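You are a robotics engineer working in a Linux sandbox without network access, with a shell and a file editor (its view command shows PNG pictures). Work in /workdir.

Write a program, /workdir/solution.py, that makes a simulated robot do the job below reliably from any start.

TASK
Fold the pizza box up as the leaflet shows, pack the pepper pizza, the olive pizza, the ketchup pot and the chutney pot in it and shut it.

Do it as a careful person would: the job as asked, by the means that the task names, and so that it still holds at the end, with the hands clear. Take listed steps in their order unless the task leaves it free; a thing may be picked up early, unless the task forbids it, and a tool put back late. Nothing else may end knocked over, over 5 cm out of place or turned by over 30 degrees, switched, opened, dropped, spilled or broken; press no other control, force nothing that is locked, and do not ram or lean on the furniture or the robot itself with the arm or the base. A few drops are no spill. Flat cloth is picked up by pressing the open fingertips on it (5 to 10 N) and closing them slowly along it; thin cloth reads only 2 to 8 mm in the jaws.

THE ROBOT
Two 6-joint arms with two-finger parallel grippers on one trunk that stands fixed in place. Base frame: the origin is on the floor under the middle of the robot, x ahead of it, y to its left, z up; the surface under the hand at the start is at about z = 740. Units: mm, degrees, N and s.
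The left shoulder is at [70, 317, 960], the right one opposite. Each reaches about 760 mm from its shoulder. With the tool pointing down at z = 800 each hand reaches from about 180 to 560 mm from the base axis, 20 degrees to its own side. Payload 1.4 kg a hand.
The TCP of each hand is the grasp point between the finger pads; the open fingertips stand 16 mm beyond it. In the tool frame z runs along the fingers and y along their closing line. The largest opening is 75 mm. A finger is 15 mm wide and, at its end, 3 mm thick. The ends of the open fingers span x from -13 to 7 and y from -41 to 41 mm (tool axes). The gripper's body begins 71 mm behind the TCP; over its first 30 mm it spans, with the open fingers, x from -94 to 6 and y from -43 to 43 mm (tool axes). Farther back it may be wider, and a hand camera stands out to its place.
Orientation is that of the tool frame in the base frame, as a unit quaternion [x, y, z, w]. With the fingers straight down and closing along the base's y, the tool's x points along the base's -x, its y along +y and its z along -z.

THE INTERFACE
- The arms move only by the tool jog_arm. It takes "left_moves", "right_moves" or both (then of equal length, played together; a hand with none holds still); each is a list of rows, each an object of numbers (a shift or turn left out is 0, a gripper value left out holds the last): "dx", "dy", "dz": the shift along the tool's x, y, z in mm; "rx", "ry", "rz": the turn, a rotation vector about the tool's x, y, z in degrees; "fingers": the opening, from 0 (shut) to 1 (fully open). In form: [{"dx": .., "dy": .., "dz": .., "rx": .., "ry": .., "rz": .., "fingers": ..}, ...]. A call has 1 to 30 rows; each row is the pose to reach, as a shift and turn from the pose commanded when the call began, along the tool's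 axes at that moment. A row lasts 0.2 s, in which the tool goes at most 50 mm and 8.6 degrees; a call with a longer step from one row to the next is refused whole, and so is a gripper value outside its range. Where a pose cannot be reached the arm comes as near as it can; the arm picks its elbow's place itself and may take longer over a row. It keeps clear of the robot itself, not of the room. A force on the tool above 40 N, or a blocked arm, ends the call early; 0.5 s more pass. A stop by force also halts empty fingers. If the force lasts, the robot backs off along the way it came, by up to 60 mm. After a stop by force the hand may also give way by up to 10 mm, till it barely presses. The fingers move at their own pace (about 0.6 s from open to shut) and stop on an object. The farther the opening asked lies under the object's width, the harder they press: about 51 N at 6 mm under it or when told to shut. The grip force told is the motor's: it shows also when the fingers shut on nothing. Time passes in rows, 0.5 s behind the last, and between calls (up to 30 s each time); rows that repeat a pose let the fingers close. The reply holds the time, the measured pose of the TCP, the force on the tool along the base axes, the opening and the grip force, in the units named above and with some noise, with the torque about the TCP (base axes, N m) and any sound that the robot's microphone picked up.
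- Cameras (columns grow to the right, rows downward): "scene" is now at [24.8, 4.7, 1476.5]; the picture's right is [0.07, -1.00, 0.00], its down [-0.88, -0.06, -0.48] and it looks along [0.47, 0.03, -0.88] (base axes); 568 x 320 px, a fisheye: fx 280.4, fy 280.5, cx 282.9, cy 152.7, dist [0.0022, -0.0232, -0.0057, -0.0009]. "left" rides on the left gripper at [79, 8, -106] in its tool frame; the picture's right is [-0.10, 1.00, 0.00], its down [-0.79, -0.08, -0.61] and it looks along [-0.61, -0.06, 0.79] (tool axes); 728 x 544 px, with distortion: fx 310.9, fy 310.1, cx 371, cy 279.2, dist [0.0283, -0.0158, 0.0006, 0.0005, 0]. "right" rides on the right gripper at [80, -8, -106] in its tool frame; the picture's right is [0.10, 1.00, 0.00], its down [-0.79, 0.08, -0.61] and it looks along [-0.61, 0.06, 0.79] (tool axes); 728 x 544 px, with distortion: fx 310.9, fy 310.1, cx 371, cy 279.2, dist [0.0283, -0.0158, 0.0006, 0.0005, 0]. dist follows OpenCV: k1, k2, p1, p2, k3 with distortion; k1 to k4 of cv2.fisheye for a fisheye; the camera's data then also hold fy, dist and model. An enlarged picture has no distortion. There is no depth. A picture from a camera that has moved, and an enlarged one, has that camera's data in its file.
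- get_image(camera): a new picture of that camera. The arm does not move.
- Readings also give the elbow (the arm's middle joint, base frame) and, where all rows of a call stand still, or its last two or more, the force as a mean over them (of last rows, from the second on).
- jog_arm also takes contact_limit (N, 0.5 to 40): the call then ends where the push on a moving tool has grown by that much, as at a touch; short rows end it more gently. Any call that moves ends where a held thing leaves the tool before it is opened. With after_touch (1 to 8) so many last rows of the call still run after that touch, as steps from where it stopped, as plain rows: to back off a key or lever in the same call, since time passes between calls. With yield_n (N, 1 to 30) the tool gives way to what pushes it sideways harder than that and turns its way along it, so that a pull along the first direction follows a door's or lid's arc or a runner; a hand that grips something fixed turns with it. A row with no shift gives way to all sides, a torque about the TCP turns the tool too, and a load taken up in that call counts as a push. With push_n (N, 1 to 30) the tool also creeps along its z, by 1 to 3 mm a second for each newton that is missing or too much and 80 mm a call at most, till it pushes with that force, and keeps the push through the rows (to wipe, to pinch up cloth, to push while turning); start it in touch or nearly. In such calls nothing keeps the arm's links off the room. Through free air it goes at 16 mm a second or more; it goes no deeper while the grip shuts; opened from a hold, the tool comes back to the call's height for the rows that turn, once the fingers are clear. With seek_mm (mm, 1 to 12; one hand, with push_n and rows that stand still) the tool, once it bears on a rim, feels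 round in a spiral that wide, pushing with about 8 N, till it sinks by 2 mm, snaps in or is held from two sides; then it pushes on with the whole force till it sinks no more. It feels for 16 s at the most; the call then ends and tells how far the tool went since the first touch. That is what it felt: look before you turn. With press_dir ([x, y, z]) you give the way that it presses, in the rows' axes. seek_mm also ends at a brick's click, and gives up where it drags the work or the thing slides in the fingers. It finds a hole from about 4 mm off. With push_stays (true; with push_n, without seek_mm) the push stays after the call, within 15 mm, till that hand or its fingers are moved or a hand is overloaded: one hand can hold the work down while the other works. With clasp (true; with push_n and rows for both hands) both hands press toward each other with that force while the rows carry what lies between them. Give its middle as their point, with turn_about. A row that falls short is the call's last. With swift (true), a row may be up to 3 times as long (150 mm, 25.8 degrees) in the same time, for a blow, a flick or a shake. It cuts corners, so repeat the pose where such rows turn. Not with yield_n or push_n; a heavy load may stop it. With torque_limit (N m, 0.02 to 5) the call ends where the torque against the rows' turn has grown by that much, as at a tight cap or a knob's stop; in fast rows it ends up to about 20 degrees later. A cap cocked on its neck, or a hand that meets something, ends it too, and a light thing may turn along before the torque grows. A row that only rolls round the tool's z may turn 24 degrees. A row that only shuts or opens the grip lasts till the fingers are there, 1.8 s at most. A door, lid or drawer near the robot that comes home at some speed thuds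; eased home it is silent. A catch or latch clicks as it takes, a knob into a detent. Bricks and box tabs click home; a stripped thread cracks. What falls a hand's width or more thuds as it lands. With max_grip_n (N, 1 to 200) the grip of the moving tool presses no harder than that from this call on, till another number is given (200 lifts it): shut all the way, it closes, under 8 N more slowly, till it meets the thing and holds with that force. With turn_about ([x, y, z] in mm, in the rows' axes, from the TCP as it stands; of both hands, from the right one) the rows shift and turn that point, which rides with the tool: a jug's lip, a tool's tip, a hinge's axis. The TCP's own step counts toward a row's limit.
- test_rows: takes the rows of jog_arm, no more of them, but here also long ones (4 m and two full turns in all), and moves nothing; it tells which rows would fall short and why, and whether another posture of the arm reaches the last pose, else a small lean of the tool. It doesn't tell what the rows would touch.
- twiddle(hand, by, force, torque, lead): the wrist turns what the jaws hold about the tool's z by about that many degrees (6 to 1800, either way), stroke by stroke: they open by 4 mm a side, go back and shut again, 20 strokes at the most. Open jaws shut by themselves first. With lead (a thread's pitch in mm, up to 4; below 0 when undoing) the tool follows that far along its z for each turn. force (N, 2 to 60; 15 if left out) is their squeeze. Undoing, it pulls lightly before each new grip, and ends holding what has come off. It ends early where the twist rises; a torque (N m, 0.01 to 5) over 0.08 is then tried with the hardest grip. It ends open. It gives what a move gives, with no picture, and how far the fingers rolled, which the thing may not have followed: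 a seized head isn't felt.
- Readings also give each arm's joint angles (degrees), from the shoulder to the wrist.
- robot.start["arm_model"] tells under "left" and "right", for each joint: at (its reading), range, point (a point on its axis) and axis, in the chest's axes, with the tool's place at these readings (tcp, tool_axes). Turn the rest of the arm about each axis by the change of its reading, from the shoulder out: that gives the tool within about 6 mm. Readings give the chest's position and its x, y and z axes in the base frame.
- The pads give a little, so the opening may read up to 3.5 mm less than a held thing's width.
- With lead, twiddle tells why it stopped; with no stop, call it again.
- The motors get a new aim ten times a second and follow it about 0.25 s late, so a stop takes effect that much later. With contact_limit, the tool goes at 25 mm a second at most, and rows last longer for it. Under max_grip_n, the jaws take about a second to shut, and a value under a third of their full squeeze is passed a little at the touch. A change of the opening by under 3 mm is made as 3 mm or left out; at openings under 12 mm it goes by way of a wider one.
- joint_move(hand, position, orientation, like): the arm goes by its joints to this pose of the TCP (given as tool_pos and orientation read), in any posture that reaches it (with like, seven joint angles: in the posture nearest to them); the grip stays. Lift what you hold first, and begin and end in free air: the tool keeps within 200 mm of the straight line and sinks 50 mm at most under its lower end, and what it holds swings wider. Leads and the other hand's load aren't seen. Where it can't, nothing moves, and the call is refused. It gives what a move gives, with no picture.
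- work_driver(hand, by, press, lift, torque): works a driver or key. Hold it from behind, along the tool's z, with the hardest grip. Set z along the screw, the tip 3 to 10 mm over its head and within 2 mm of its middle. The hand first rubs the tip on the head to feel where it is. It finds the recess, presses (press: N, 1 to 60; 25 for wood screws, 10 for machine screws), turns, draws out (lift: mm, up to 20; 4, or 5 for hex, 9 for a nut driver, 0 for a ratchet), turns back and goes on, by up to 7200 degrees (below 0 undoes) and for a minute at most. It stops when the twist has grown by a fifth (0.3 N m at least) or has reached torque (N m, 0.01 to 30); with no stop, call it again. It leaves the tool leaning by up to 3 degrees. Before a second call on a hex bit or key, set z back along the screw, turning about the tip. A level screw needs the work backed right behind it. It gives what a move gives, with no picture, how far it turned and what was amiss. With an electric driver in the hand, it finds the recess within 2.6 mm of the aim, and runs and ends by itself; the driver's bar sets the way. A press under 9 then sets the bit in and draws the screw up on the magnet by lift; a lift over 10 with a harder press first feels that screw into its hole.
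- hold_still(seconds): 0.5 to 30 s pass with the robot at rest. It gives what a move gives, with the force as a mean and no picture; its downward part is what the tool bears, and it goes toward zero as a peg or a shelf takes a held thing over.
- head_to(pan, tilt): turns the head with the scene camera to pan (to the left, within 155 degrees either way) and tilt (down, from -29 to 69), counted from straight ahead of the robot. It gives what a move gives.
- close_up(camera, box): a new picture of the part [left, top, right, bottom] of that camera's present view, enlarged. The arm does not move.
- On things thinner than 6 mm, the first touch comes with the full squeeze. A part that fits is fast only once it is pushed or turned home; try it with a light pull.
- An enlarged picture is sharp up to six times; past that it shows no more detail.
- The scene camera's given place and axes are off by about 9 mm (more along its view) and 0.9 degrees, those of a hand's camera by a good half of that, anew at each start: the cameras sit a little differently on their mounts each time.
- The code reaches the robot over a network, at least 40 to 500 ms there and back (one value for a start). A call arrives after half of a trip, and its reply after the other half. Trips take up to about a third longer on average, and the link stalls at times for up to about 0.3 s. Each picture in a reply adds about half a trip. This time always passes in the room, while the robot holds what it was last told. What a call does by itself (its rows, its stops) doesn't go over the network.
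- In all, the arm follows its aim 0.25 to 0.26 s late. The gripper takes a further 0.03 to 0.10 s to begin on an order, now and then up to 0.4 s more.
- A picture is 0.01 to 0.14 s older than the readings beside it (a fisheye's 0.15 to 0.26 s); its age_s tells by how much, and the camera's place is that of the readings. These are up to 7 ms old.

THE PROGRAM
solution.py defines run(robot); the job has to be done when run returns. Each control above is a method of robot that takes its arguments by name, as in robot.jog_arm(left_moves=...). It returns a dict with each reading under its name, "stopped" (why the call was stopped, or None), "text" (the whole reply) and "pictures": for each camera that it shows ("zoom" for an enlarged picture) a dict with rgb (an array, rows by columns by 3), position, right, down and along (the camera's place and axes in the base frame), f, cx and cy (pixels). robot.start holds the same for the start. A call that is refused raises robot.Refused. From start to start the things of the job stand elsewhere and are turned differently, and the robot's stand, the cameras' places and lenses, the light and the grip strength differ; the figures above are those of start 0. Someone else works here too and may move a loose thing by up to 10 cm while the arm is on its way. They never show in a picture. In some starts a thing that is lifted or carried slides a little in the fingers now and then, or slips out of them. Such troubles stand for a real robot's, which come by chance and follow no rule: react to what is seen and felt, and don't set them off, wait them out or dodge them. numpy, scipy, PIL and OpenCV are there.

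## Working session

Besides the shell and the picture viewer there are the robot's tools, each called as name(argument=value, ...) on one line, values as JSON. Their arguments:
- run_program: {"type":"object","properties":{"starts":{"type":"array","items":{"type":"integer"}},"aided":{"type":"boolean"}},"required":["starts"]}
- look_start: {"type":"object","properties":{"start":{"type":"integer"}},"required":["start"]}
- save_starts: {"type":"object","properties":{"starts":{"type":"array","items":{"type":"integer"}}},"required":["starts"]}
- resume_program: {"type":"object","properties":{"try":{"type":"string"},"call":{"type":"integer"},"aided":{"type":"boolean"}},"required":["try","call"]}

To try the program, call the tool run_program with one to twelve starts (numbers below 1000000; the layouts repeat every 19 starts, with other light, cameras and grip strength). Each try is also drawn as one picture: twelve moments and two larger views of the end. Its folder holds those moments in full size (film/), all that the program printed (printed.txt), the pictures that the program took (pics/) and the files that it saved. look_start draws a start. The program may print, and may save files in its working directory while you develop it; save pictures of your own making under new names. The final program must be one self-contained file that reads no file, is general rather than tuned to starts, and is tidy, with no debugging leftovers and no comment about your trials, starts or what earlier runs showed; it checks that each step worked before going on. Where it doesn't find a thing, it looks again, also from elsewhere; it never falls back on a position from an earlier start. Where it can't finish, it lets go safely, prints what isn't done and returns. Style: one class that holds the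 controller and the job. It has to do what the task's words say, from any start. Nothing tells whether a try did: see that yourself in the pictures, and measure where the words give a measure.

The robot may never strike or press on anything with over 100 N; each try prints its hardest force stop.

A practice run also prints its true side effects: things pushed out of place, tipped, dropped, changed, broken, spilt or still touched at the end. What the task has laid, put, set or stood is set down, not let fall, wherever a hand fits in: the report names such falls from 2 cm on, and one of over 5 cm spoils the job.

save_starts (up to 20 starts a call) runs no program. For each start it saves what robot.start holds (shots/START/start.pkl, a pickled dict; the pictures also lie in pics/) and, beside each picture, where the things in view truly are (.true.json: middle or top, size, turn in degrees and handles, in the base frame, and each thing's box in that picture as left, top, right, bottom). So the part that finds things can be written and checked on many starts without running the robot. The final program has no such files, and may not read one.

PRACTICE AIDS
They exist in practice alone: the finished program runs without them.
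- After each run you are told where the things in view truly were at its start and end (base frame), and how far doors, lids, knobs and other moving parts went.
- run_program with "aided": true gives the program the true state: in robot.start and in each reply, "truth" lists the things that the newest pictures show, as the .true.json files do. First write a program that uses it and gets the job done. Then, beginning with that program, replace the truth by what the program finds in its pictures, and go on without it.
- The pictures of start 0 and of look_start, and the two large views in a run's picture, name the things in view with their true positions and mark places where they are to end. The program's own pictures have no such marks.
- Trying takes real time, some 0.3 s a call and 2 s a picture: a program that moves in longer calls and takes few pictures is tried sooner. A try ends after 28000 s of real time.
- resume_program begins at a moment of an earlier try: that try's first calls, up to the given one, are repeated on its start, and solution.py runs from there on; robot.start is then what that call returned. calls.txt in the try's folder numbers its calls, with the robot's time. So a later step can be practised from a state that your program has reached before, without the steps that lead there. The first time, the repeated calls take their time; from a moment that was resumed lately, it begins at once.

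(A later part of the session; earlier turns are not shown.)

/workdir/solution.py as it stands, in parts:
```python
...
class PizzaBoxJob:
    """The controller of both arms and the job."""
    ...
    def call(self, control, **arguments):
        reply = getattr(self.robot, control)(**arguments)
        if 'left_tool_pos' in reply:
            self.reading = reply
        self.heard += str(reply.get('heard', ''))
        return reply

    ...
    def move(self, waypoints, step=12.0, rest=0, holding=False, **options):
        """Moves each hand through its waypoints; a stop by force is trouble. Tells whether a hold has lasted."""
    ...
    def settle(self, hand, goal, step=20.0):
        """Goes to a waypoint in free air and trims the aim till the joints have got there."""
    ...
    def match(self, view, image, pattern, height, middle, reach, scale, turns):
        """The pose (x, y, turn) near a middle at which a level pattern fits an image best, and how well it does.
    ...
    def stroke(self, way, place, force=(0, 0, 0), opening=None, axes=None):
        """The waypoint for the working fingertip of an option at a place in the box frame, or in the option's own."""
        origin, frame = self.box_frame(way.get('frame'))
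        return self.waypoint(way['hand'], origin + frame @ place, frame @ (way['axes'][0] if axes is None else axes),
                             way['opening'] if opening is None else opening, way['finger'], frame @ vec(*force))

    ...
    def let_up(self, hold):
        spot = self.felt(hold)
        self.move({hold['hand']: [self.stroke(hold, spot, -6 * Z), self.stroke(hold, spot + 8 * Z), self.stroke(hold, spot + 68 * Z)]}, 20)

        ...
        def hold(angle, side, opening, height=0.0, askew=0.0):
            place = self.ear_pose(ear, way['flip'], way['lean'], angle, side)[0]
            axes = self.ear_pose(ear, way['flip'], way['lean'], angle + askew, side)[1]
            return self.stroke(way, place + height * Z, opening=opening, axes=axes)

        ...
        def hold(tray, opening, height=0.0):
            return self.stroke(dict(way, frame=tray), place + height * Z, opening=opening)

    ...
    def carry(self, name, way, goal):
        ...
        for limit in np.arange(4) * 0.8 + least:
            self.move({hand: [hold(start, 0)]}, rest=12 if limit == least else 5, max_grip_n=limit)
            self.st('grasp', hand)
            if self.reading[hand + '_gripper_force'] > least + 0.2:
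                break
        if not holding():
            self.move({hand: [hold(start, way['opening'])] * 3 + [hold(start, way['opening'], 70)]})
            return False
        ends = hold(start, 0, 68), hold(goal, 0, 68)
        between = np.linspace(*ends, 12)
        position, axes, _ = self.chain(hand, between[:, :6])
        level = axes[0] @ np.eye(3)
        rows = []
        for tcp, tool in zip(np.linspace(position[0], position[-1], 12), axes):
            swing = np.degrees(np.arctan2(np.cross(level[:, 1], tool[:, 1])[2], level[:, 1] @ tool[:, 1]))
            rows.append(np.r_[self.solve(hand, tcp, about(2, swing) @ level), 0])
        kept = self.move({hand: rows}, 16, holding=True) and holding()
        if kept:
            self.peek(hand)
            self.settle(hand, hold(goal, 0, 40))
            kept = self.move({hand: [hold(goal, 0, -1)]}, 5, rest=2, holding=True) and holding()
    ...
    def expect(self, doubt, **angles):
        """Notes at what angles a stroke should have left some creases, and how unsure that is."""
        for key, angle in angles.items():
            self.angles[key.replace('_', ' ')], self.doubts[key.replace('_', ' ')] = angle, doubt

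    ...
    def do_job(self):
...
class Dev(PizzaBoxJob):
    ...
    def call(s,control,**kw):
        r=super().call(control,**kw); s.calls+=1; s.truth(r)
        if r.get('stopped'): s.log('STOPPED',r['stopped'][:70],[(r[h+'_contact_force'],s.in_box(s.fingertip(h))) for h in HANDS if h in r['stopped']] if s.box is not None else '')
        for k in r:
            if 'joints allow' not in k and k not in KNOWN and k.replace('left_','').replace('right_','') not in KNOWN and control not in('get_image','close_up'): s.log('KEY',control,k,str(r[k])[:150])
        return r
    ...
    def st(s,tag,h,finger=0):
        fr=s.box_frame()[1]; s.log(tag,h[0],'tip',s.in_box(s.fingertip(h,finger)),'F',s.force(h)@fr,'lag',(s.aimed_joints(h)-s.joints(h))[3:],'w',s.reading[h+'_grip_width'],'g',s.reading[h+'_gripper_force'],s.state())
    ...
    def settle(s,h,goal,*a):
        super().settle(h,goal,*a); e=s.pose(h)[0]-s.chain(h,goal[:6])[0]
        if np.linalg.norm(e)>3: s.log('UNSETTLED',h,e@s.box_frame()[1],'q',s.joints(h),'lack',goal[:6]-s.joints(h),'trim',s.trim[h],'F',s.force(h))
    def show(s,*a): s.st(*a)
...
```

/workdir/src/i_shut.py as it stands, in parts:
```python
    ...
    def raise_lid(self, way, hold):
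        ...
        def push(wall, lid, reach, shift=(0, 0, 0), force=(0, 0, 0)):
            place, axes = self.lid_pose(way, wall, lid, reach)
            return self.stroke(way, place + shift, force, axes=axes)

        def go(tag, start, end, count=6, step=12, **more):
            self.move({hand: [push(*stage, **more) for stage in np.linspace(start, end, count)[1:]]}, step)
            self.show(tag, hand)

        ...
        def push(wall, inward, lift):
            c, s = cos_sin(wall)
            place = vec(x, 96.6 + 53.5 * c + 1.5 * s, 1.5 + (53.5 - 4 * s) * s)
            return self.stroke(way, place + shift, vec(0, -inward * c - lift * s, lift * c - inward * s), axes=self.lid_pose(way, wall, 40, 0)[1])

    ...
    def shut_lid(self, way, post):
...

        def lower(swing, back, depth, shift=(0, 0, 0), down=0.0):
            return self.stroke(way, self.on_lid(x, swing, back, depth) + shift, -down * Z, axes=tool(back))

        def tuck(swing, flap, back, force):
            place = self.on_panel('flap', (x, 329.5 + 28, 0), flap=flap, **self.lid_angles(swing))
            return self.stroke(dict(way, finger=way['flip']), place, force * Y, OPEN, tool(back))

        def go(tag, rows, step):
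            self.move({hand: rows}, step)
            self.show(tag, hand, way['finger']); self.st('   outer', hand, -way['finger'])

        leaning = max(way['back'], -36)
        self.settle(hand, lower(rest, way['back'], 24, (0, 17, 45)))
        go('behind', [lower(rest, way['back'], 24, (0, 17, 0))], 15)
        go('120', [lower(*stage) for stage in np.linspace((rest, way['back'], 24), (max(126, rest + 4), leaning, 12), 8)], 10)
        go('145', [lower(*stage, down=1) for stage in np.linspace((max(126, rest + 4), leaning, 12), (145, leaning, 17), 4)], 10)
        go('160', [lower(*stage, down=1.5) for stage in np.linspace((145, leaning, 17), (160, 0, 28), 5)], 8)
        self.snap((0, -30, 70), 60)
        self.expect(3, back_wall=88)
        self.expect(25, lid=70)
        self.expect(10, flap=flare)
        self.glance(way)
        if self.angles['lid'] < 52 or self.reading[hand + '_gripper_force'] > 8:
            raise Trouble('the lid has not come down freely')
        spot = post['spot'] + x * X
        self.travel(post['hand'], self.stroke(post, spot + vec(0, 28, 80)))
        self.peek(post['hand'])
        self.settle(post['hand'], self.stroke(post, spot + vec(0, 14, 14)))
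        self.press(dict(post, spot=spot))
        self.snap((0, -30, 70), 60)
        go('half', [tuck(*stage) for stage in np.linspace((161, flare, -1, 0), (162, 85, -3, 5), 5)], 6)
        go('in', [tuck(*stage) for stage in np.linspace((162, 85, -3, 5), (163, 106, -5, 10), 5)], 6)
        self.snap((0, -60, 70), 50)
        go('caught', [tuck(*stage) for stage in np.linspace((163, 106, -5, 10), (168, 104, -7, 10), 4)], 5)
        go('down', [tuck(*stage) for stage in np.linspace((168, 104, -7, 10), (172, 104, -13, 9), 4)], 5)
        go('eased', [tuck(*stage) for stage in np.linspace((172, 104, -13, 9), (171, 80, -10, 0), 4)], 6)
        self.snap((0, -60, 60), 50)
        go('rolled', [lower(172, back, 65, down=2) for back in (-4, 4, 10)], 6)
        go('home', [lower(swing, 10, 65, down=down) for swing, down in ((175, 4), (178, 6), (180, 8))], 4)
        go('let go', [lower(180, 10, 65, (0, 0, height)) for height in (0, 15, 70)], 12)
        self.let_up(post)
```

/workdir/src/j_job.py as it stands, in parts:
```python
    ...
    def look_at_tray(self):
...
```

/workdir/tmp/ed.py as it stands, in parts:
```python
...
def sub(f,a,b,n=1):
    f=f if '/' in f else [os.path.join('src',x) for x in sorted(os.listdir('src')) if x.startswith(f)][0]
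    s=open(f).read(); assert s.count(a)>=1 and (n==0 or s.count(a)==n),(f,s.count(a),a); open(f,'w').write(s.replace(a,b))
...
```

```bash
cd /workdir; cp -r src src_ctx17b
cat src/b_arm.py
```

```text
    # ---------------------------------------------------------------- kinematics

    @staticmethod
    def chain(hand, q):
        """The TCP, the tool's axes, and the shoulder, elbow, wrist and roll joints at the joint angles q."""
        s = MIRROR[hand]
        frame = about(2, s * q[..., 0])
        joints = [vec(60, -300 * s, 960) + 20 * frame[..., 0]]
        pitches = np.cumsum(q[..., 1:4], -1) - [0, ELBOW_BEND, 0]
        for i, length in enumerate((UPPER_ARM, FOREARM, WRIST)):
            link = frame @ about(1, pitches[..., i])
            joints.append(joints[-1] + length * link[..., 2])
        axes = link @ about(0, s * (q[..., 4] - 90)) @ about(2, s * q[..., 5])
        return joints[-1] + axes @ WRIST_TO_TCP, axes, joints

    @staticmethod
    def solve(hand, position, axes):
        """The joint angles for a pose of the TCP; out of reach, the arm is stretched toward it."""
        s = MIRROR[hand]
        w = position - axes @ WRIST_TO_TCP - vec(60, -300 * s, 960)
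        swing = np.degrees(np.arctan2(w[..., 1], w[..., 0]))
        m = about(2, -swing) @ axes
        pitch = np.degrees(np.arctan2(m[..., 0, 2], m[..., 2, 2])) % 360
        yaw = np.degrees(np.arcsin(np.clip(-m[..., 1, 2], -1, 1)))
        n = about(0, -yaw) @ about(1, -pitch) @ m
        roll = np.degrees(np.arctan2(n[..., 1, 0], n[..., 0, 0]))
        c, sn = cos_sin(pitch)
        r, z = np.hypot(w[..., 0], w[..., 1]) - 20 - WRIST * sn, w[..., 2] - WRIST * c
        bend = np.arccos(np.clip((r * r + z * z - UPPER_ARM ** 2 - FOREARM ** 2) / (2 * UPPER_ARM * FOREARM), -1, 1))
        shoulder = np.degrees(np.arctan2(r, z) - np.arctan2(FOREARM * np.sin(bend), UPPER_ARM + FOREARM * np.cos(bend)))
        elbow = np.degrees(bend) + ELBOW_BEND
        return np.stack([s * swing, shoulder, elbow, pitch - shoulder - elbow, 90 + s * yaw, s * roll], -1)

    def joint_margin(self, hand, q):
        q = q - self.offsets[hand]
        return np.minimum(q - JOINT_MIN, JOINT_MAX - q).min(-1)

    def read_pose(self, hand):
        return vec(*self.reading[hand + '_tool_pos']), Rotation.from_quat(self.reading[hand + '_orientation']).as_matrix()

    def joints(self, hand):
        """The true joint angles, by the readings and the calibration."""
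        return self.solve(hand, *self.read_pose(hand)) + self.offsets[hand]

    def aimed_joints(self, hand):
        return self.solve(hand, *self.aim[hand]) + self.offsets[hand] - self.trim[hand]

    def pose(self, hand):
        return self.chain(hand, self.joints(hand))[:2]

    def force(self, hand):
        return vec(*self.reading[hand + '_contact_force'])

    def spring(self, hand, q, point, force):
        """How far the soft joints must be aimed past q for a point of the tool to push with this force."""
        position, axes, _ = self.chain(hand, q + np.vstack([np.zeros(6), 0.01 * np.eye(6)]))
        moved = position + axes @ point
        torque = (moved[1:] - moved[0]) @ force / np.radians(0.01) / 1000
        return np.clip(np.degrees(torque / STIFFNESS), -9.5, 9.5)

    # ---------------------------------------------------------------- motion

    def call(self, control, **arguments):
        reply = getattr(self.robot, control)(**arguments)
        if 'left_tool_pos' in reply:
            self.reading = reply
        self.heard += str(reply.get('heard', ''))
        return reply

    def play(self, paths, **options):
        """Plays rows of true joint angles and opening (7 numbers each), for one hand or for both together.
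        Gives why it ended early, or None, and the number of rows that are done."""
        count = max(len(path) for path in paths.values())
        for first in range(0, count, 30):
            moves, ends = {}, {}
            for hand, path in paths.items():
                rows = np.asarray(path)[np.minimum(np.arange(first, min(first + 30, count)), len(path) - 1)]
                position, axes, _ = self.chain(hand, rows[:, :6] - self.offsets[hand] + self.trim[hand])
                origin, frame = self.aim[hand]
                values = np.c_[(position - origin) @ frame, turn_vector(frame.T @ axes), np.clip(rows[:, 6] / OPEN, 0, 1)]
                moves[hand + '_moves'] = [dict(zip(('dx', 'dy', 'dz', 'rx', 'ry', 'rz', 'fingers'), row))
                                          for row in values.tolist()]
                ends[hand] = (position[-1], axes[-1]), rows[-1, 6]
                self.adrift[hand] |= np.diff(np.r_[self.opening[hand], rows[:, 6]]).max() > 0.5
            reply = self.call('jog_arm', **moves, **options)
            short = [f'{key}: {reply[key]}' for key in reply if 'hand out of reach' in key]
            stopped = reply['stopped'] or ''.join(short)
            for hand, (aim, opening) in ends.items():
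                self.aim[hand] = self.read_pose(hand) if stopped else aim
                self.opening[hand] = opening
                self.adrift[hand] |= bool(short)
            if stopped:
                row = re.search(r'row (\d+)', stopped)
                return stopped, first + (int(row[1]) if row else 0)
        return None, count

    def anchor(self, hand):
        """Makes sure of the commanded pose, from which the rows count: letting go of a thing shifts it."""
        if not self.adrift[hand]:
            return
        position, axes = self.read_pose(hand)
        try:
            self.call('joint_move', hand=hand, position=position.tolist(), like=self.reading[hand + '_joint angles'],
                      orientation=Rotation.from_matrix(axes).as_quat().tolist())
            self.adrift[hand], self.aim[hand] = False, (position, axes)
        except self.robot.Refused:
            pass

    def rows_through(self, hand, waypoints, step=45.0, spin=8.0):
        """Rows from the present aim through the waypoints, straight in the joints between them."""
        rows = [np.r_[self.aimed_joints(hand), self.opening[hand]]]
        for waypoint in waypoints:
            for count in itertools.count(1):
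                part = np.linspace(rows[-1], waypoint, count + 1)
                position, axes, _ = self.chain(hand, part[:, :6])
                turns = np.linalg.norm(turn_vector(axes[:-1].transpose(0, 2, 1) @ axes[1:]), axis=1)
                if np.linalg.norm(np.diff(position, axis=0), axis=1).max() <= step and turns.max() <= spin:
                    break
            rows += list(part[1:])
        return rows[1:]

    def waypoint(self, hand, place, axes, opening=None, finger=0, force=(0, 0, 0)):
        """Joint angles and opening that put a fingertip (-1, 1, or 0 for between them) at a place, pushing."""
        opening = self.opening[hand] if opening is None else opening
        point = vec(0, finger * opening / 2, TIP)
        q = self.solve(hand, place - axes @ point, axes)
        return np.r_[q + self.spring(hand, q, point, vec(*force)), opening]

    def fingertip(self, hand, finger=0):
        position, axes = self.pose(hand)
        return position + axes @ vec(0, finger * self.reading[hand + '_grip_width'] / 2, TIP)

    def move(self, waypoints, step=12.0, rest=0, holding=False, **options):
        """Moves each hand through its waypoints; a stop by force is trouble. Tells whether a hold has lasted."""
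        paths = {hand: self.rows_through(hand, points, step) for hand, points in waypoints.items()}
        paths = {hand: path + path[-1:] * rest for hand, path in paths.items()}
        for _ in range(5):
            stopped, done = self.play(paths, **options)
            if not stopped or holding and 'left the tool' in stopped:
                return not stopped
            if 'left the tool' not in stopped and 'out of reach' not in stopped:
                break
            paths = {hand: self.rows_through(hand, path[done:] or path[-1:]) for hand, path in paths.items()}
        raise Trouble(f'the arm was stopped: {stopped}')

    def bear_down(self, hand, row, finger, force):
        """Trims the aim till the fingertip presses down with this force."""
        for _ in range(3):
            lacking = force - self.force(hand)[2]
            if abs(lacking) < 3.5:
                break
            self.trim[hand] = self.trim[hand] + self.spring(hand, row[:6], vec(0, finger * row[6] / 2, TIP), -np.clip(lacking, -10, 10) * Z)
            self.move({hand: [row]})

    def settle(self, hand, goal, step=20.0):
        """Goes to a waypoint in free air and trims the aim till the joints have got there."""
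        self.anchor(hand)
        self.move({hand: [goal]}, step)
        for _ in range(6):
            lacking = goal[:6] - self.joints(hand)
            self.trace(hand, lacking, self.chain(hand, goal[:6])[0] - self.pose(hand)[0])
            if np.linalg.norm(self.chain(hand, goal[:6])[0] - self.pose(hand)[0]) < 1.5 and abs(lacking).max() < 1.2:
                break
            self.trim[hand] = np.clip(self.trim[hand] + 0.8 * lacking, -3, 3)
            self.move({hand: [goal]})

    # ---------------------------------------------------------------- keeping clear

    @staticmethod
    def hand_balls(opening):
        fingers = FINGER_BALLS + [0, opening / 2, 0, 0]
        return np.vstack([fingers, fingers * [1, -1, 1, 1], HAND_BALLS])

    def arm_balls(self, hand, q, opening):
        """Middles and radii of balls that fill the hand and the arm."""
        position, axes, (shoulder, elbow, wrist, roll) = self.chain(hand, q)
        balls = self.hand_balls(opening)
        across = unit(np.cross(wrist - elbow, elbow - shoulder))
        knee = elbow + 58 * np.cross(across, wrist - elbow) / FOREARM + 14 * (wrist - elbow) / FOREARM
        links = [roll + 66 * np.cross(across, roll - wrist) / WRIST, (wrist + roll) / 2, wrist, 0.75 * wrist + 0.25 * knee,
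                 (wrist + knee) / 2, 0.25 * wrist + 0.75 * knee, knee, elbow, (2 * elbow + shoulder) / 3, (elbow + 2 * shoulder) / 3]
        middles = position[..., None, :] + balls[:, :3] @ np.swapaxes(axes, -1, -2)
        return np.concatenate([middles, np.stack(links, -2)], -2), np.r_[balls[:, 3], LINK_RADII]

    def room_distance(self, points):
        """Distance from the platform, the leaflet and whatever else stands on the table."""
        distance = box_distance(points, *PLATFORM)
        for origin, yaw, low, high, lean in self.obstacles.values():
            local = (points - origin) @ about(2, yaw)
            d = box_distance(local, low, high)
            if lean:
                c, s = cos_sin(lean)
                d = np.maximum(d, local[..., 2] * s - (local[..., 1] - low[1]) * c)
            distance = np.minimum(distance, d)
        return distance

    def things_distance(self, points, skip=(), things=None):
        """Distance from the tray, the pizzas and the pots."""
        distance = np.full(points.shape[:-1], 1e3)
        for name, pose in (self.things if things is None else things).items():
            if name not in skip:
                size = vec(*SIZES[name.split()[-1]])
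                origin, frame = self.box_frame(pose)
                local = (points - origin) @ frame
                if name.endswith('pot'):
                    local[..., 0], local[..., 1] = np.hypot(local[..., 0], local[..., 1]), 0
                distance = np.minimum(distance, box_distance(local, size * [-0.5, -0.5, 0], size * [0.5, 0.5, 1] + FLOOR * Z * (name != 'tray')))
        return distance

    def card_distance(self, points, angles, skip=()):
        """Distance of points in the box frame from the box's panels."""
        distance = np.full(points.shape[:-1], 1e3)
        for name, (axes, shift) in self.panel_frames(angles).items():
            if name not in skip:
                outline = np.array(PANELS[name][3])
                low, high = np.r_[outline.min(0), 0], np.r_[outline.max(0), CARD]
                distance = np.minimum(distance, box_distance((points - shift) @ axes, low, high))
        return distance

    @staticmethod
    def gap(first, second):
        """The least room between the balls of the two arms."""
        a, ra, b, rb = (np.float32(part) for part in (first[0], first[1] + ARM_MARGINS, second[0], second[1] + ARM_MARGINS))
        squares = (a * a).sum(-1)[..., :, None] + (b * b).sum(-1)[..., None, :] - 2 * a @ np.swapaxes(b, -1, -2)
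        return (np.sqrt(np.maximum(squares, 0)) - ra[:, None] - rb).min((-1, -2))

    def clearance(self, hand, q, opening):
        """How far the arm stays from everything at these joint angles, beyond what the other arm needs."""
        middles, radii = self.arm_balls(hand, q, opening)
        other = self.arm_balls(OTHER[hand], self.joints(OTHER[hand]), self.opening[OTHER[hand]])
        distance = np.minimum(self.room_distance(middles), np.minimum(self.things_distance(middles), middles[..., 2] - TABLE) - 12)
        if self.box is None:
            distance = np.minimum(distance, middles[..., 2] - TABLE - 100)
        else:
            distance = np.minimum(distance, self.card_distance(self.in_box(middles), self.angles) - 12)
        return np.minimum((distance - radii).min(-1), self.gap((middles, radii), other) - 25)

    def route(self, hand, goal, opening):
        """Waypoints through free air to the goal's joint angles."""
        ends = np.array([self.aimed_joints(hand), goal])
        width = max(opening, self.opening[hand])
        at_ends = self.clearance(hand, ends, width)
        places = self.chain(hand, ends)[0]
        even = np.linspace(0, 1, 10)[1:]
        shares = np.array([even ** 1.7, even, even, 1 - (1 - even) ** 1.7])[..., None]

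        def shortfalls(vias):
            corners = np.concatenate([np.tile(ends[0], (len(vias), 1, 1)), vias, np.tile(goal, (len(vias), 1, 1))], 1)
            steps = np.diff(corners, axis=1)
            q = corners[:, :-1, None] + steps[:, :, None] * shares
            away = np.linalg.norm(self.chain(hand, q)[0][..., None, :] - places, axis=-1)
            wanted = np.minimum((at_ends - 3 + 0.2 * away).min(-1), 30)
            return np.maximum(wanted - self.clearance(hand, q, width), 0), np.linalg.norm(steps, axis=-1)

        best = ends[0] + (goal - ends[0]) * vec(0.2, 0.5, 0.8)[:, None]
        if shortfalls(best[None])[0].max() == 0:
            return [goal]
        for number in range(24):
            noise = self.random.normal(size=(30, 3, 6)) + self.random.normal(size=(30, 1, 6))
            vias = best + noise * [8, 10, 12, 14, 10, 10] * self.random.uniform(0.1, 1.3, (30, 1, 1))
            vias[0], vias[1:8, :, 1] = best, vias[1:8, :, 1] - (15 if number == 0 else 0)
            vias = np.clip(vias, JOINT_MIN + self.offsets[hand] + 4, JOINT_MAX + self.offsets[hand] - 4)
            lacking, lengths = shortfalls(vias)
            worst = lacking.max((1, 2))
            chosen = np.argmin(30 * worst + (lacking.mean(2) * lengths).sum(1) + lengths.sum(1))
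            best = vias[chosen]
            if worst[chosen] < number / 4:
                break
        if worst[chosen] > 20:
            raise Trouble(f'no free way for the {hand} arm')
        return list(best) + [goal]

    def travel(self, hand, goal, rest=0):
        """Goes through free air to a waypoint."""
        self.trim[hand] = np.zeros(6)
        self.anchor(hand)
        self.move({hand: [np.r_[q, goal[6]] for q in self.route(hand, goal[:6], goal[6])]}, 45, rest)

    def park(self, *hands):
        for hand in hands:
            if abs(self.aimed_joints(hand) - PARKED).max() > 8:
                self.travel(hand, np.r_[PARKED, OPEN])

    # ---------------------------------------------------------------- the box's shape

    def box_frame(self, box=None):
        """The origin and axes of a pose on the table: x, y, turn and, where a hand has seen it so, height."""
        box = self.box if box is None else box
        return np.concatenate([box[..., :2], TABLE + box[..., 3:].sum(-1, keepdims=True)], -1), about(2, box[..., 2])

    def in_box(self, points):
        origin, axes = self.box_frame()
        return (points - origin) @ axes

    def in_room(self, points):
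        origin, axes = self.box_frame()
        return origin + np.asarray(points, float) @ axes.T

    @staticmethod
    def panel_frames(angles):
        """For each panel, the turn and shift that take it from the flat blank to its folded place."""
        shape = np.shape(angles['lid'])
        frames = {'base': (np.tile(np.eye(3), shape + (1, 1)), np.zeros(shape + (3,)))}
        for name, (parent, crease, axis, _) in PANELS.items():
            if parent:
                axes, shift = frames[parent]
                pivot, fold = vec(*crease, CARD / 2), about(abs(axis).argmax(), axis.sum() * angles[name])
                frames[name] = axes @ fold, shift + apply(axes, pivot - fold @ pivot)
        return frames

    @staticmethod
    def border_points(spacing=5.0):
        """Points round all panels of the flat blank: their panels, places and outward directions, and the panels
        whose creases they lie on (0 at a cut edge)."""
        borders = []
        loops = [(number, panel[3], 1) for number, panel in enumerate(PANELS.values())] + [(0, SLOT, -1), (0, mirrored(SLOT), -1)]
        for number, outline, sign in loops:
            for a, b in zip(np.array(outline), np.roll(outline, -1, 0)):
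                count = max(1, int(np.linalg.norm(b - a) / spacing))
                points = a + (b - a) * (np.arange(count)[:, None] + 0.5) / count
                normal = sign * unit(b - a)[::-1] * [1, -1]
                creases = np.max([inside(panel[3], points + 0.7 * normal) * (other != number) * max(other, number)
                                  for other, panel in enumerate(PANELS.values())], 0)
                borders += [(number, np.r_[point, CARD / 2], np.r_[normal, 0], crease) for point, crease in zip(points, creases)]
        return [np.array(column) for column in zip(*borders)]
```

```bash
cd /workdir; sed -n '60,$p' src/e_fold.py; cat src/g_slide.py
```

```text
                                           flip=flip, lean=lean, most=most, askew=askew))
        return options

    def fold_ear(self, way, ear):
        hand, side, most = way['hand'], self.angles[PANELS[ear][0]], way['most']

        def hold(angle, side, opening, height=0.0, askew=0.0):
            place = self.ear_pose(ear, way['flip'], way['lean'], angle, side)[0]
            axes = self.ear_pose(ear, way['flip'], way['lean'], angle + askew, side)[1]
            return self.stroke(way, place + height * Z, opening=opening, axes=axes)

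        start, upright = self.angles[ear], np.clip(side, 84, 88)
        self.settle(hand, hold(start, side, 44, 30, way['askew']))
        self.move({hand: [hold(start, side, 44, 0, way['askew']), hold(start, side, 16, 0, way['askew']),
                          hold(start + way['askew'], upright, 0)]}, 10, rest=4, max_grip_n=25)
        self.st('grip', hand)
        start += way['askew']
        self.expect_between(ear, start - 30, 98)
        for part in np.array_split(np.linspace(start, most, 24), 3):
            self.move({hand: [hold(angle, upright, 0) for angle in part]}, 12)
            self.st(f'ear {part[-1]:.0f}', hand)
        held, reached = 1.2 < self.reading[hand + '_grip_width'] < 5, most
        if 100 < most < 145:
            self.move({hand: [hold(most, upright, 13)] * 3 + [hold(angle, upright, 13, askew=most - angle)
                                                             for angle in np.linspace(most, 147 - 3.5 * way['flip'], 5)]}, 8)
            reached = 145
            self.st('ear pushed', hand)
        self.snap()
        self.call('hold_still', seconds=12 if most > 100 else 5)
        rest = 0.62 * reached
        if held:
            self.expect(9, **{ear: max(0.6 * reached - 2, start)})
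        self.doubts[PANELS[ear][0]] = 0 if self.locked else 6
        self.move({hand: [hold(angle, upright, 13 * (reached > most)) for angle in np.linspace(most, rest, 10)] + [hold(rest, upright, 30)] * 3 + [hold(rest, upright, 30, 55)]}, 15)
        self.st('rest', hand)

    def front_options(self):
        """Ways to raise the front wall with one finger and to fold its inner wall over with the other."""
        path = [(-210, 60, 32), (-199, 0, 10), (-199, 0, 32), (-115, 70, 32), (-180, 30, 40), (-112, 50, 40), (-112, 32, 23), (-122, 12, 0), (-122, 75, 0)]
        return [self.option([self.tool_axes(Y, back, lean, flip) for _, _, back in path], [(x, y, z) for y, z, _ in path], OPEN, -flip,
                            (lean / 35) ** 2 + abs(x) / 100, x=x, lean=lean, flip=flip)
                for x, lean, flip in itertools.product((-20, 0, 20), (-26, -13, 0, 13, 26), (1, -1))]

    def lift_front(self, way, push):
        """Bends the flat front wall up a little by its edge, then gets a fingertip under it and swings it up."""
        hand, low = way['hand'], 5 * abs(cos_sin(way['lean'])[1])

        def hook(back, angle, radius, push=0.0, lift=0.0, height=0.0):
            c, s = cos_sin(angle)
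            place = vec(way['x'], -96.6 - radius * c, radius * s + low + height)
            return self.stroke(way, place, (0, push * c + lift * s, lift * c - push * s), axes=self.tool_axes(Y, back, way['lean'], way['flip']))

        def meet_edge(back, push, down):
            self.settle(hand, hook(back, 0, 114, height=8))
            self.move({hand: [hook(back, 0, 111, height=-3)]}, 4)
            ground = self.felt(way)[2] - low + 3.5 - 1.5 * down
            self.move({hand: [hook(back, 0, 111, height=ground)] + [hook(back, 0, 102.7, share * push, -down, ground) for share in (0, 0.3, 0.6, 0.8, 1, 1)]}, 6)
            self.st('edge', hand, way['finger'])

        flat = self.on_panel('inner wall', (0, -199, 0))[2] < 7
        self.expect(15, front_wall=28)
        self.expect(10, wall_top=self.angles['wall top'] + 4, inner_wall=self.angles['inner wall'] + 1)
        if flat:
            meet_edge(10, push, 3)
            self.move({hand: [hook(10, angle, 102.7 - angle / 10, push * (1 - angle / 120), 3) for angle in np.linspace(3, 33, 8)]}, 10)
            self.st('up', hand, way['finger'])
            self.move({hand: [hook(10, 16, 102, 8), hook(10, 6, 103, 2), hook(10, 7, 118)]}, 12)
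        meet_edge(32, 8, 0)
        for stages in (((4, 100, 10, 3), (20, 96, 10, 3)), ((20, 96, 10, 3), (45, 80, 4, 3)), ((45, 80, 4, 3), (76, 72, 1, 3))):
            self.move({hand: [hook(32, *stage) for stage in np.linspace(*stages, 6)]}, 8)
            self.st(f'lift {stages[1][0]}', hand, way['finger'])
        self.move({hand: [hook(32, angle, radius) for angle, radius in ((60, 76), (45, 80), (28, 88), (26, 130), (50, 150))]}, 14)
        self.st('rest', hand, way['finger'])

    def astride(self, way, y, z, back, opening=OPEN, push=0.0, load=(0, 0, 0), asked=None):
        """The waypoint with the outer fingertip at a place by the front wall and pushing, the inner one bearing a load."""
        row = self.stroke(way, vec(way['x'], y, z), push * Y, opening, self.tool_axes(Y, back, way['lean'], way['flip']))
        row[:6] += self.spring(way['hand'], row[:6], vec(0, -way['finger'] * opening / 2, TIP), self.box_frame()[1] @ vec(*load))
        return np.r_[row[:6], opening if asked is None else asked]

    def fold_inner_wall(self, way):
        """Pushes the front wall upright and folds the inner wall over the ears. The wall top has to give first, which
        takes a short lever; a long one then does the rest gently, so that the ears stay where they are."""
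        hand, wall, bent = way['hand'], self.angles['front wall'], self.angles['wall top'] + self.angles['inner wall']

        def over(bend, back, radius, gap, force, wall=90, off=0):
            upright, place = (self.on_panel('inner wall', (0, -153.3 - radius, -off), front_wall=angle, wall_top=min(bend, 90),
                                            inner_wall=max(bend - 90, 0)) for angle in (90, wall))
            (c, s), (ahead, down) = cos_sin(back), cos_sin(bend)
            opening = max((upright[1] + 98.1 + gap) / c, 14)
            return self.astride(way, place[1] - opening * c, place[2] - opening * s + 8 * abs(cos_sin(way['lean'])[1]), back, opening,
                                2 * (gap == 0), (0, force * max(ahead, 0), -force * down))

        def push_up(radius):
            self.settle(hand, over(bent, 40, radius, 10, 0, max(wall - 16, 12), 2))
            self.move({hand: [over(bent, 40, radius, 10, 0, angle, 2) for angle in np.linspace(wall - 10, 90, 12)]}, 8)
            self.st('wall', hand, -way['finger'])

        def fold(stages):
            for stage in stages:
                self.move({hand: [over(*stage)]}, 6, rest=1, max_grip_n=200)
                self.st(f'over {stage[0]}', hand, -way['finger'])

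        def behind(angle):
            _, y, z = self.on_panel('front wall', (0, -152, -1), front_wall=angle)
            height = min(z - 4, 16)
            return self.astride(way, y + height / 4, min(z - height + max(angle - 70, 0) / 2, 45), 14, push=2 + angle / 30)

        edge, top = self.on_panel('inner wall', (0, -199.3, 0)), self.on_panel('front wall', (0, -152, -1))
        self.expect(25, front_wall=50, wall_top=50, inner_wall=45)
        if bent < 56:
            _, y, z = edge
            self.move({hand: [self.astride(way, min(y, -150) - 45, height, 40, 14) for height in (z + 30, z - 25)]}, 20)
            if bent < 28:
                push_up(17)
                fold([(18, 40, 17, 10, 11), (32, 40, 17, 9, 13), (46, 40, 18, 9, 12), (60, 39, 19, 9, 10), (72, 36, 20, 9, 8)])
                wall, bent = 52, 32
                self.move({hand: [over(bend, 40, 19, 10, 0) for bend in (55, 40)] + [over(bent, 40, 19, 10, 0, angle, 6) for angle in (80, 60, 40)]}, 10)
                self.st('back', hand, -way['finger'])
            push_up(30)
            stages = [(36, 40, 30, 9, 6), (48, 40, 30, 9, 8), (62, 38, 30, 9, 7), (76, 33, 30, 8, 6), (90, 24, 31, 5, 6)]
            fold([stage for stage in stages if stage[0] > bent])
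        else:
            _, y, z = top
            self.move({hand: [self.astride(way, y - 12, 100, 14)]}, 20)
            self.settle(hand, self.astride(way, y - 12, z + 15, 14))
            self.move({hand: [self.astride(way, y - 12, max(z - 16, 1), 14)]}, 10)
            self.move({hand: [behind(angle) for angle in np.linspace(wall, 90, 12)]}, 8)
            self.move({hand: [self.astride(way, -98.1, 44, back, push=5) for back in (20, 27, 34, 40)]}, 8)
            fold([(54, 40, 30, 0, 0), (72, 33, 31, 0, 3), (90, 24, 31, 0, 6)])
        fold([(110, 15, 32, 0, 8), (125, 11, 34, 0, 6), (140, 7, 36, 0, 4), (150, 3, 39, 0, 3)])

    def seat_tabs(self, way):
        """Pinches the double wall flat and draws it down, till its tabs click into their slots."""
        hand = way['hand']
        for height in (15, 13, 11):
            self.move({hand: [self.astride(way, -98.1, height, 0, 28, 3)]}, 6, max_grip_n=200)
            self.move({hand: [self.astride(way, -98.1, height, 0, 12, 3, asked=0)]}, 4, rest=6)
            self.st('pinch', hand, way['finger'])
            if self.reading[hand + '_grip_width'] < 12:
                for grip in (20, 12, 5):
                    self.move({hand: [self.astride(way, -98.1, 10, 0, 10, load=-20 * Z, asked=0)]}, 4, rest=6, max_grip_n=grip)
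                    self.st(f'eased {grip}', hand, way['finger'])
            if 'click' in self.heard:
                break
        top = self.felt(dict(way, finger=0))[1] - 1.5
        self.move({hand: [self.astride(way, -98.1 - gap, 14, 0, 10 + 2 * gap) for gap in (5, 10, 20, 32)] + [self.astride(way, -130, 80, 0, 74)]}, 15, max_grip_n=200)
        self.st('rest', hand, way['finger'])
        if 'click' not in self.heard:
            self.settle(hand, self.astride(way, top, 66, 0, 3))
            self.move({hand: [self.astride(way, top, 53, 0, 3, load=-force * Z) for force in (0, 10, 20)]}, 4, rest=3)
            self.st('top', hand)
            self.move({hand: [self.astride(way, top, height, 0, 3) for height in (56, 90)]}, 15)

    # ---------------------------------------------------------------- sliding the box

    def grip_options(self, sides, ys):
        """Ways to take an upright side from above."""
        options = []
        for side, y, lean, flip in itertools.product(sides, ys, (-32, -16, 0, 16, 32), (1, -1)):
            angle, sign = self.angles[side + ' side'], SIDES[side]
            place = self.on_panel(side + ' side', (sign * 131, y, CARD / 2))
            if angle > 55 and self.things_distance(self.in_room(place - sign * 18 * X)) > 4:
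                axes = self.tool_axes(-sign * X, min(90 - angle, 5), lean, flip)
                options.append(self.option(axes, [place + 55 * Z, place], 30, cost=(lean / 60) ** 2, spot=place, side=side))
        skip = [name for name in PANELS if name.endswith('side') or self.lies_flat(name, self.angles) or abs(self.angles[name]) < 20 and name.endswith('ear')]
        return self.clear_of_card(options, self.angles, skip, 4) if options else []

    def drag_options(self):
        """Ways to press both open fingertips on the base of the flat blank."""
        return [self.option(about(2, roll) @ self.tool_axes(Y, 0, lean), [(x, y, 60), (x, y, CARD)], OPEN, cost=1 + (lean / 30) ** 2,
                            spot=vec(x, y, CARD), foot=vec(x, y, 0))
                for x, y, roll, lean in itertools.product((-40, 40), (-40, 50), range(0, 360, 45), (-20, 0, 20))]

    def slide(self, goal):
        """Slides the box over the table toward a new place: by one of its sides, or the flat blank under the fingertips."""
        boxes = self.slide_path(goal)
        options = self.grip_options(SIDES, (-55, 0, 55)) or self.drag_options()
        plans = []
        for hand in HANDS:
            cost, q = self.rate(hand, options, boxes)
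            cost[1:][abs(np.diff(q[:, :, 1, 5], axis=0)) > 90] = np.inf
            total = np.maximum.accumulate(cost) + 2.0 * np.arange(9)[::-1, None]
            total[:2] = np.inf
            last, best = np.unravel_index(total.argmin(), total.shape)
            plans.append((total[last, best], last, dict(options[best], hand=hand)))
        cost, last, way = min(plans, key=lambda plan: plan[0])
        if not np.isfinite(cost):
            raise Trouble('no hand can move the box')
        self.note('slide', cost, last, way)
        hand, place, gripped = way['hand'], way['spot'], 'side' in way
        self.approach(way)
        frames = np.c_[self.resampled(boxes[:last + 1], 16), np.full(16, way['frame'][3])]
        frames[:, :3] += np.linspace(self.box - boxes[0], np.zeros(3), 16)
        if gripped:
            self.settle(hand, self.stroke(way, place + 30 * Z))
            self.move({hand: [self.stroke(way, place), self.stroke(way, place, opening=0)]}, 12, rest=4, max_grip_n=25)
            self.move({hand: [self.stroke(dict(way, frame=frame), place + 3 * Z, opening=0) for frame in frames]}, 14)
        else:
            self.settle(hand, self.stroke(way, place + 10 * Z))
            self.move({hand: [self.stroke(way, place - 3 * Z)]}, 5)
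            place = self.felt(way)
            self.move({hand: [self.stroke(dict(way, frame=frame), place, -10 * Z) for frame in frames]}, 10)
            end = dict(way, frame=frames[-1])
            self.move({hand: [self.stroke(end, place + (place - self.felt(end)) * [1, 1, 0], -10 * Z)]}, 10)
        way['frame'] = frames[-1]
        for frame in frames:
            self.set_box(frame)
        if gripped:
            self.settle(hand, self.stroke(way, place + Z, opening=0))
        self.st('slid', hand)
        self.move({hand: [self.stroke(way, place + Z)] * 3 + [self.stroke(way, place + 55 * Z)]}, 20)

    def shape_points(self, angles):
        """Points on the outlines of all panels, in the box frame."""
        points = np.vstack([shift + np.c_[outline, np.full(len(outline), CARD / 2)] @ axes.T
                            for outline, (axes, shift) in zip(self.outlines, self.panel_frames(angles).values())])
        points = points[np.argsort(-np.linalg.norm(points - points.mean(0), axis=1))]
        return points[np.unique(np.round(points / [22, 22, 60]), axis=0, return_index=True)[1]]

    def box_room(self, boxes, angles):
        """How much room the box has at these places: from other things, and from falling off the table."""
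        origin, frame = self.box_frame(boxes)
        points = origin[..., None, :] + self.shape_points(angles) @ np.swapaxes(frame, -1, -2)
        borne = origin[..., None, :] + BORNE @ np.swapaxes(frame, -1, -2)
        near = self.things_distance(points, [name for name in self.things if name not in self.loose_things()])
        return np.minimum(np.minimum(self.room_distance(points + 0.2 * (points - TABLE) * Z), near).min(-1), self.table_room(borne).min(-1))

    def table_room(self, points):
        pose, half = self.table
        return -box_distance((points[..., :2] - pose[:2]) @ about(2, pose[2])[:2, :2], -half, half)

    def slide_map(self):
        """A lattice of places round the box, the room that it has at each, and the fare for the cheapest slide there.
        Without a side to take it by, it can't be turned."""
        turns = 8 if self.grip_options(SIDES, (-55, 0, 55)) else 0
        steps = np.stack(np.meshgrid(np.arange(-17, 18), np.arange(-17, 18), np.arange(-turns, turns + 1), indexing='ij'), -1)
        boxes = self.box + steps * LATTICE
        room = np.array([self.box_room(layer, self.angles) for layer in boxes])
        toll = np.where(room > min(room[17, 17, turns] - 2, -3), np.clip(16 - room, 0, 20) ** 2 / 400, np.inf)
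        strides = np.linalg.norm(np.moveaxis(np.indices((3, 3, 3)) - 1, 0, -1) * [0.08, 0.08, 0.11], axis=-1)
        fares = np.where(steps.any(-1), np.inf, 0)
        for _ in range(45):
            fares = np.minimum(fares, grey_erosion(fares, structure=-strides, mode='nearest') + toll)
        return boxes, room, fares

    def slide_path(self, goal):
        """Nine places along the cheapest slide toward a goal."""
        boxes, _, fares = self.slide_map()
        index = np.array(np.unravel_index((np.linalg.norm((boxes - goal) / LATTICE, axis=-1) + np.where(fares < np.inf, 0, 1e4)).argmin(), fares.shape))
        path = [boxes[tuple(index)]]
        while fares[tuple(index)] > 0:
            around = np.clip(index + np.array(list(itertools.product((-1, 0, 1), repeat=3))), 0, np.subtract(fares.shape, 1))
            index = around[fares[tuple(around.T)].argmin()]
            path.insert(0, boxes[tuple(index)])
        path = np.array(path + path[-1:] * (len(path) == 1))
        path[-1] += np.clip(goal - path[-1], -LATTICE / 2, LATTICE / 2)
        for _ in range(3):
            smooth = (path[:-2] + 2 * path[1:-1] + path[2:]) / 4
            roomy = self.box_room(smooth, self.angles) > np.minimum(self.box_room(path[1:-1], self.angles), 12) - 1
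            path[1:-1][roomy] = smooth[roomy]
        return self.resampled(path, 9)

    @staticmethod
    def resampled(path, count):
        return np.transpose([np.interp(np.linspace(0, len(path) - 1, count), np.arange(len(path)), column) for column in path.T])

    def stands_well(self, shapes):
        """Whether the table bears the box where it is, with room for these shapes."""
        return self.table_room(self.in_room(BORNE)).min() >= 0 and all(self.box_room(self.box, angles) > 4 for angles in shapes)

    def placements(self, *shapes):
        """Places that the box can be slid to, with room for these shapes too, and the fare for each."""
        boxes, room, fares = self.slide_map()
        reached = np.flatnonzero((fares > 0) & (fares < np.inf) & (room > 2))
        picks = self.random.choice(reached, min(1000, 12 * len(reached)))
        scatter = self.random.uniform(-0.5, 0.5, (len(picks), 3)) * LATTICE * (np.array(fares.shape) > 1)
        boxes, fares = np.vstack([self.box, boxes.reshape(-1, 3)[picks] + scatter]), np.r_[0, fares.ravel()[picks]]
        room = np.min([self.box_room(boxes, self.angles)] + [self.box_room(boxes, angles) - 3 for angles in shapes], 0)
        keep = np.r_[self.stands_well(shapes), room[1:] > 6]
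        boxes, room, fares = boxes[keep], room[keep], fares[keep]
        return boxes, fares + (fares > 0) * (1.2 + np.maximum(abs(boxes[:, 1] + 60) - 170, 0) / 100 + np.maximum(25 - room, 0) / 15)
```

```bash
cd /workdir; grep -nE "self\.(st|snap|show|trace|note|peek|checkpoint|scores|log)\b" src/[a-w]*.py | grep -vE "^[^:]*:[0-9]+: +self\.(st|snap|show|trace|note|peek|checkpoint)\(" | cut -c1-170; cat src/[a-w]*.py | awk '{n=length($0); if(n>120)a++; if(n>130)b++; if(n>140)c++} END{print a,b,c}'; python -c "import black" 2>&1 | tail -1; python -c "import yapf" 2>&1 | tail -1;  python -c "import pyflakes" 2>&1 | tail -1; sed -n '120,$p' src/c3_calibrate.py
```

```text
src/c2_survey.py:86:        self.scores = [score]
src/c2_survey.py:95:        self.scores.append(score)
src/f_straddle.py:176:        self.call('hold_still', seconds=10); self.st('dwell', hand, -way['flip'])
146 73 40
ModuleNotFoundError: No module named 'black'
ModuleNotFoundError: No module named 'yapf'
ModuleNotFoundError: No module named 'pyflakes'
            chosen.append(q[distances.min(1).argmax()])
        return sorted(chosen, key=lambda posture: posture[5])

    def calibrate(self):
        """Finds the blank, and from pictures of it the errors of all cameras and of both arms' joints."""
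        self.palette, self.things, self.obstacles = {}, {}, {}
        self.offsets, self.mounts = ({camera: np.zeros(6) for camera in self.mounts} for _ in range(2))
        fits, tips = {'scene': [self.find_blank()]}, {}
        self.adjust(fits, tips)
        self.survey()
        for hand in ('right', 'left'):
            views = []
            for q in self.lookouts(hand, 6):
                self.travel(hand, np.r_[q, OPEN], rest=2)
                views.append(self.picture(hand))
                fit = self.measure_camera(views[-1], vec(14, 14, 12, 2.6, 2.6, 2.6) * (1, 0.7, 0.5)[min(len(fits.get(hand, ())), 2)])
                if fit:
                    fits.setdefault(hand, []).append(fit)
                    tips[hand] = self.fingertip_pixels(views) if len(views) > 2 else None
                    self.adjust(fits, tips)
            self.park(hand)
            if len(fits.get(hand, ())) < 3:
                raise Trouble(f'the {hand} camera does not make out the blank')
            self.learn_palette(*[self.placed(fit[0]) for fit in fits[hand]])
        self.overview = self.picture('scene')
        self.survey()
        pose, _, score = next(self.box_fits())
        if score < 72 or (abs(pose[:3] - self.box) > [6, 6, 1.5]).any():
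            raise Trouble('the blank has been moved')
        return fits, tips
```

```bash
cd /workdir/tmp; cat > p19d.py <<'E'
from ed import *
import re,glob
sub('f_',"self.call('hold_still', seconds=10); self.st('dwell', hand, -way['flip'])","self.call('hold_still', seconds=10)")
sub('c2',"        self.scores = [score]\n",""); sub('c2',"        self.scores.append(score)\n","")
sub('c3',"        return fits, tips\n","")
sub('i_',"def go(tag, start, end,","def go(start, end,")
sub('i_',"def go(start, end, count=6, step=12, **more):\n            self.move({hand: [push(*stage, **more)","def go(start, end, count=6, step=12):\n            self.move({hand: [push(*stage)")
sub('i_','''        def go(tag, rows, step):
            self.move({hand: rows}, step)
            self.show(tag, hand, way['finger']); self.st('   outer', hand, -way['finger'])

''','''        def go(stroke, first, last, count, step):
            self.move({hand: [stroke(*stage) for stage in np.linspace(first, last, count)]}, step)

''')
sub('i_','''        def lower(swing, back, depth, shift=(0, 0, 0), down=0.0):''','''        def lower(swing, back, depth, down=0.0, shift=(0, 0, 0)):''')
between('i_',"        leaning = max(way['back'], -36)","        self.expect(3, back_wall=88)",'''        leaning, past = max(way['back'], -36), max(126, rest + 4)
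        self.settle(hand, lower(rest, way['back'], 24, shift=(0, 17, 45)))
        self.move({hand: [lower(rest, way['back'], 24, shift=(0, 17, 0))]}, 15)
        go(lower, (rest, way['back'], 24), (past, leaning, 12), 8, 10)
        go(lower, (past, leaning, 12, 1), (145, leaning, 17, 1), 4, 10)
        go(lower, (145, leaning, 17, 1.5), (160, 0, 28, 1.5), 5, 8)
''')
between('i_',"        go('half',","        self.let_up(post)",'''        go(tuck, (161, flare, -1, 0), (162, 85, -3, 5), 5, 6)
        go(tuck, (162, 85, -3, 5), (163, 106, -5, 10), 5, 6)
        go(tuck, (163, 106, -5, 10), (168, 104, -7, 10), 4, 5)
        go(tuck, (168, 104, -7, 10), (172, 104, -13, 9), 4, 5)
        go(tuck, (172, 104, -13, 9), (171, 80, -10, 0), 4, 6)
        go(lower, (172, -4, 65, 2), (172, 10, 65, 2), 3, 6)
        go(lower, (175, 10, 65, 4), (180, 10, 65, 8), 3, 4)
        self.move({hand: [lower(180, 10, 65, shift=height * Z) for height in (0, 15, 70)]}, 12)
''')
f='src/i_shut.py'; s=open(f).read(); s=re.sub(r"go\('[^']*', ","go(",s); open(f,'w').write(s)
for f in glob.glob('src/[a-w]*.py'):
    s=open(f).read(); s=re.sub(r"(?m)^ +self\.(st|snap|show|trace|note|peek|checkpoint)\(.*\n","",s); open(f,'w').write(s)
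sub('h_',"        level = axes[0] @ np.eye(3)\n","        level = axes[0]\n")
sub('h_','''        ends = hold(start, 0, 68), hold(goal, 0, 68)
        between = np.linspace(*ends, 12)
''','''        between = np.linspace(hold(start, 0, 68), hold(goal, 0, 68), 12)
''')
E
python p19d.py; cd ..; diff -r src_ctx17b src | grep -c '^<'; cat > tmp/wrap.py <<'E'
"""wrap.py in out : wraps long lines at brackets; checks that the AST is unchanged"""
import ast,io,sys,tokenize,textwrap,re
LIM=120
def scan(line,stack):
    """break candidates: (position where the next line starts, depth, indent column, kind)"""
    out=[]; i=0; stack=list(stack)
    while i<len(line):
        c=line[i]
        if c=='#': break
        if c in '\'"':
            j=i+1
            if line[i-1]=='f':
                d=0
                while line[j]!=c or d: d+=(line[j]=='{')-(line[j]=='}'); j+=1
            else:
                while line[j]!=c: j+=1
            i=j+1; continue
        if c in '([{': stack.append(i+1)
        elif c in ')]}': stack.pop()
        elif c==' ' and stack and line[:i].strip():
            rest=line[i+1:]
            kind=0 if re.match(r'for ',rest) else 1 if re.match(r'(if|else|or|and) ',rest) else 2 if line[i-1]==',' else 3 if re.match(r'[+-] ',rest) else 4 if re.match(r'[*@/&|] ',rest) else None
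            if kind==2 and re.search(r'(for|lambda) [\w, ()]*$',line[:i]) and not re.search(r' in ',line[line[:i].rfind('for '):i]): kind=None
            if kind is not None: out.append((i+1,len(stack),stack[-1],kind))
        i+=1
    return out,stack
def wrap(line,stack):
    cands,after=scan(line,stack)
    if len(line)<=LIM: return [line],after
    ok=[c for c in cands if c[0]-1<=LIM and c[0]>c[2]+8]
    if not ok: print('CANNOT',line.strip()[:150]); return [line],after
    best=min(ok,key=lambda c:(c[2]+len(line)-c[0]>LIM,c[1],c[3],-c[0]))
    if best[2]+len(line)-best[0]>LIM: best=min(ok,key=lambda c:(c[1],c[3],-c[0]))
    first=line[:best[0]].rstrip(); st=scan(first,stack)[1]
    more,after=wrap(' '*best[2]+line[best[0]:],st)
    return [first]+more,after
src=open(sys.argv[1]).read(); out=[]; stack=[]; old=[]; lines=src.split('\n'); n=0
while n<len(lines):
    line=lines[n]; n+=1
    if line.strip().startswith('"""') :
        block=[line]
        while not (block[-1].rstrip().endswith('"""') and (len(block)>1 or len(line.strip())>3)): block.append(lines[n]); n+=1
        if max(map(len,block))>LIM:
            ind=' '*(len(line)-len(line.lstrip())); block=textwrap.wrap(' '.join(b.strip() for b in block),LIM,initial_indent=ind,subsequent_indent=ind)
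        out+=block; continue
    if line.strip().startswith('#') or not line.strip(): out.append(line); continue
    ind=len(line)-len(line.lstrip())
    if old and ind==old[-1]: new=' '*stack[-1]+line.lstrip()
    else: new=line
    old=scan(line,old)[1]
    w,stack=wrap(new,stack); out+=w
res='\n'.join(out); open(sys.argv[2],'w').write(res)
def norm(t):
    t=ast.parse(t)
    for x in ast.walk(t):
        if isinstance(x,ast.Constant) and isinstance(x.value,str): x.value=' '.join(x.value.split())
    return ast.dump(t)
assert norm(src)==norm(res)
E
cat > src/w_run.txt <<'E'


def run(robot):
    PizzaBoxJob(robot).do_job()
E
cat > final.sh <<'E'
#!/bin/bash
# builds the final solution.py from src
cd /workdir; cat src/[a-w]*.py src/w_run.txt > tmp/plain.py; python tmp/wrap.py tmp/plain.py solution.py; python -m py_compile solution.py; cp solution.py final_latest.py; wc -l solution.py
E
chmod +x final.sh; ./final.sh
```

```text
93
CANNOT return vec(*self.reading[hand + '_tool_pos']), Rotation.from_quat(self.reading[hand + '_orientation']).as_matrix()
CANNOT - 0.35)) & (self.table_room(points) > 0) & (self.things_distance(points) > 20) & (points[..., 0] > 230)
CANNOT states, across, weight, offset = states[best], across[best], (weight * sure)[best] / (2 + width) ** 2, offset[best]
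CANNOT or self.reading[hand + '_gripper_force'] > 1.5)
CANNOT - way['back'])) + CARD / 2 * along(angle - 90) - out * way['push']
CANNOT 0), self.fold_side if name.endswith('side') else self.bend, name
2507 solution.py
```

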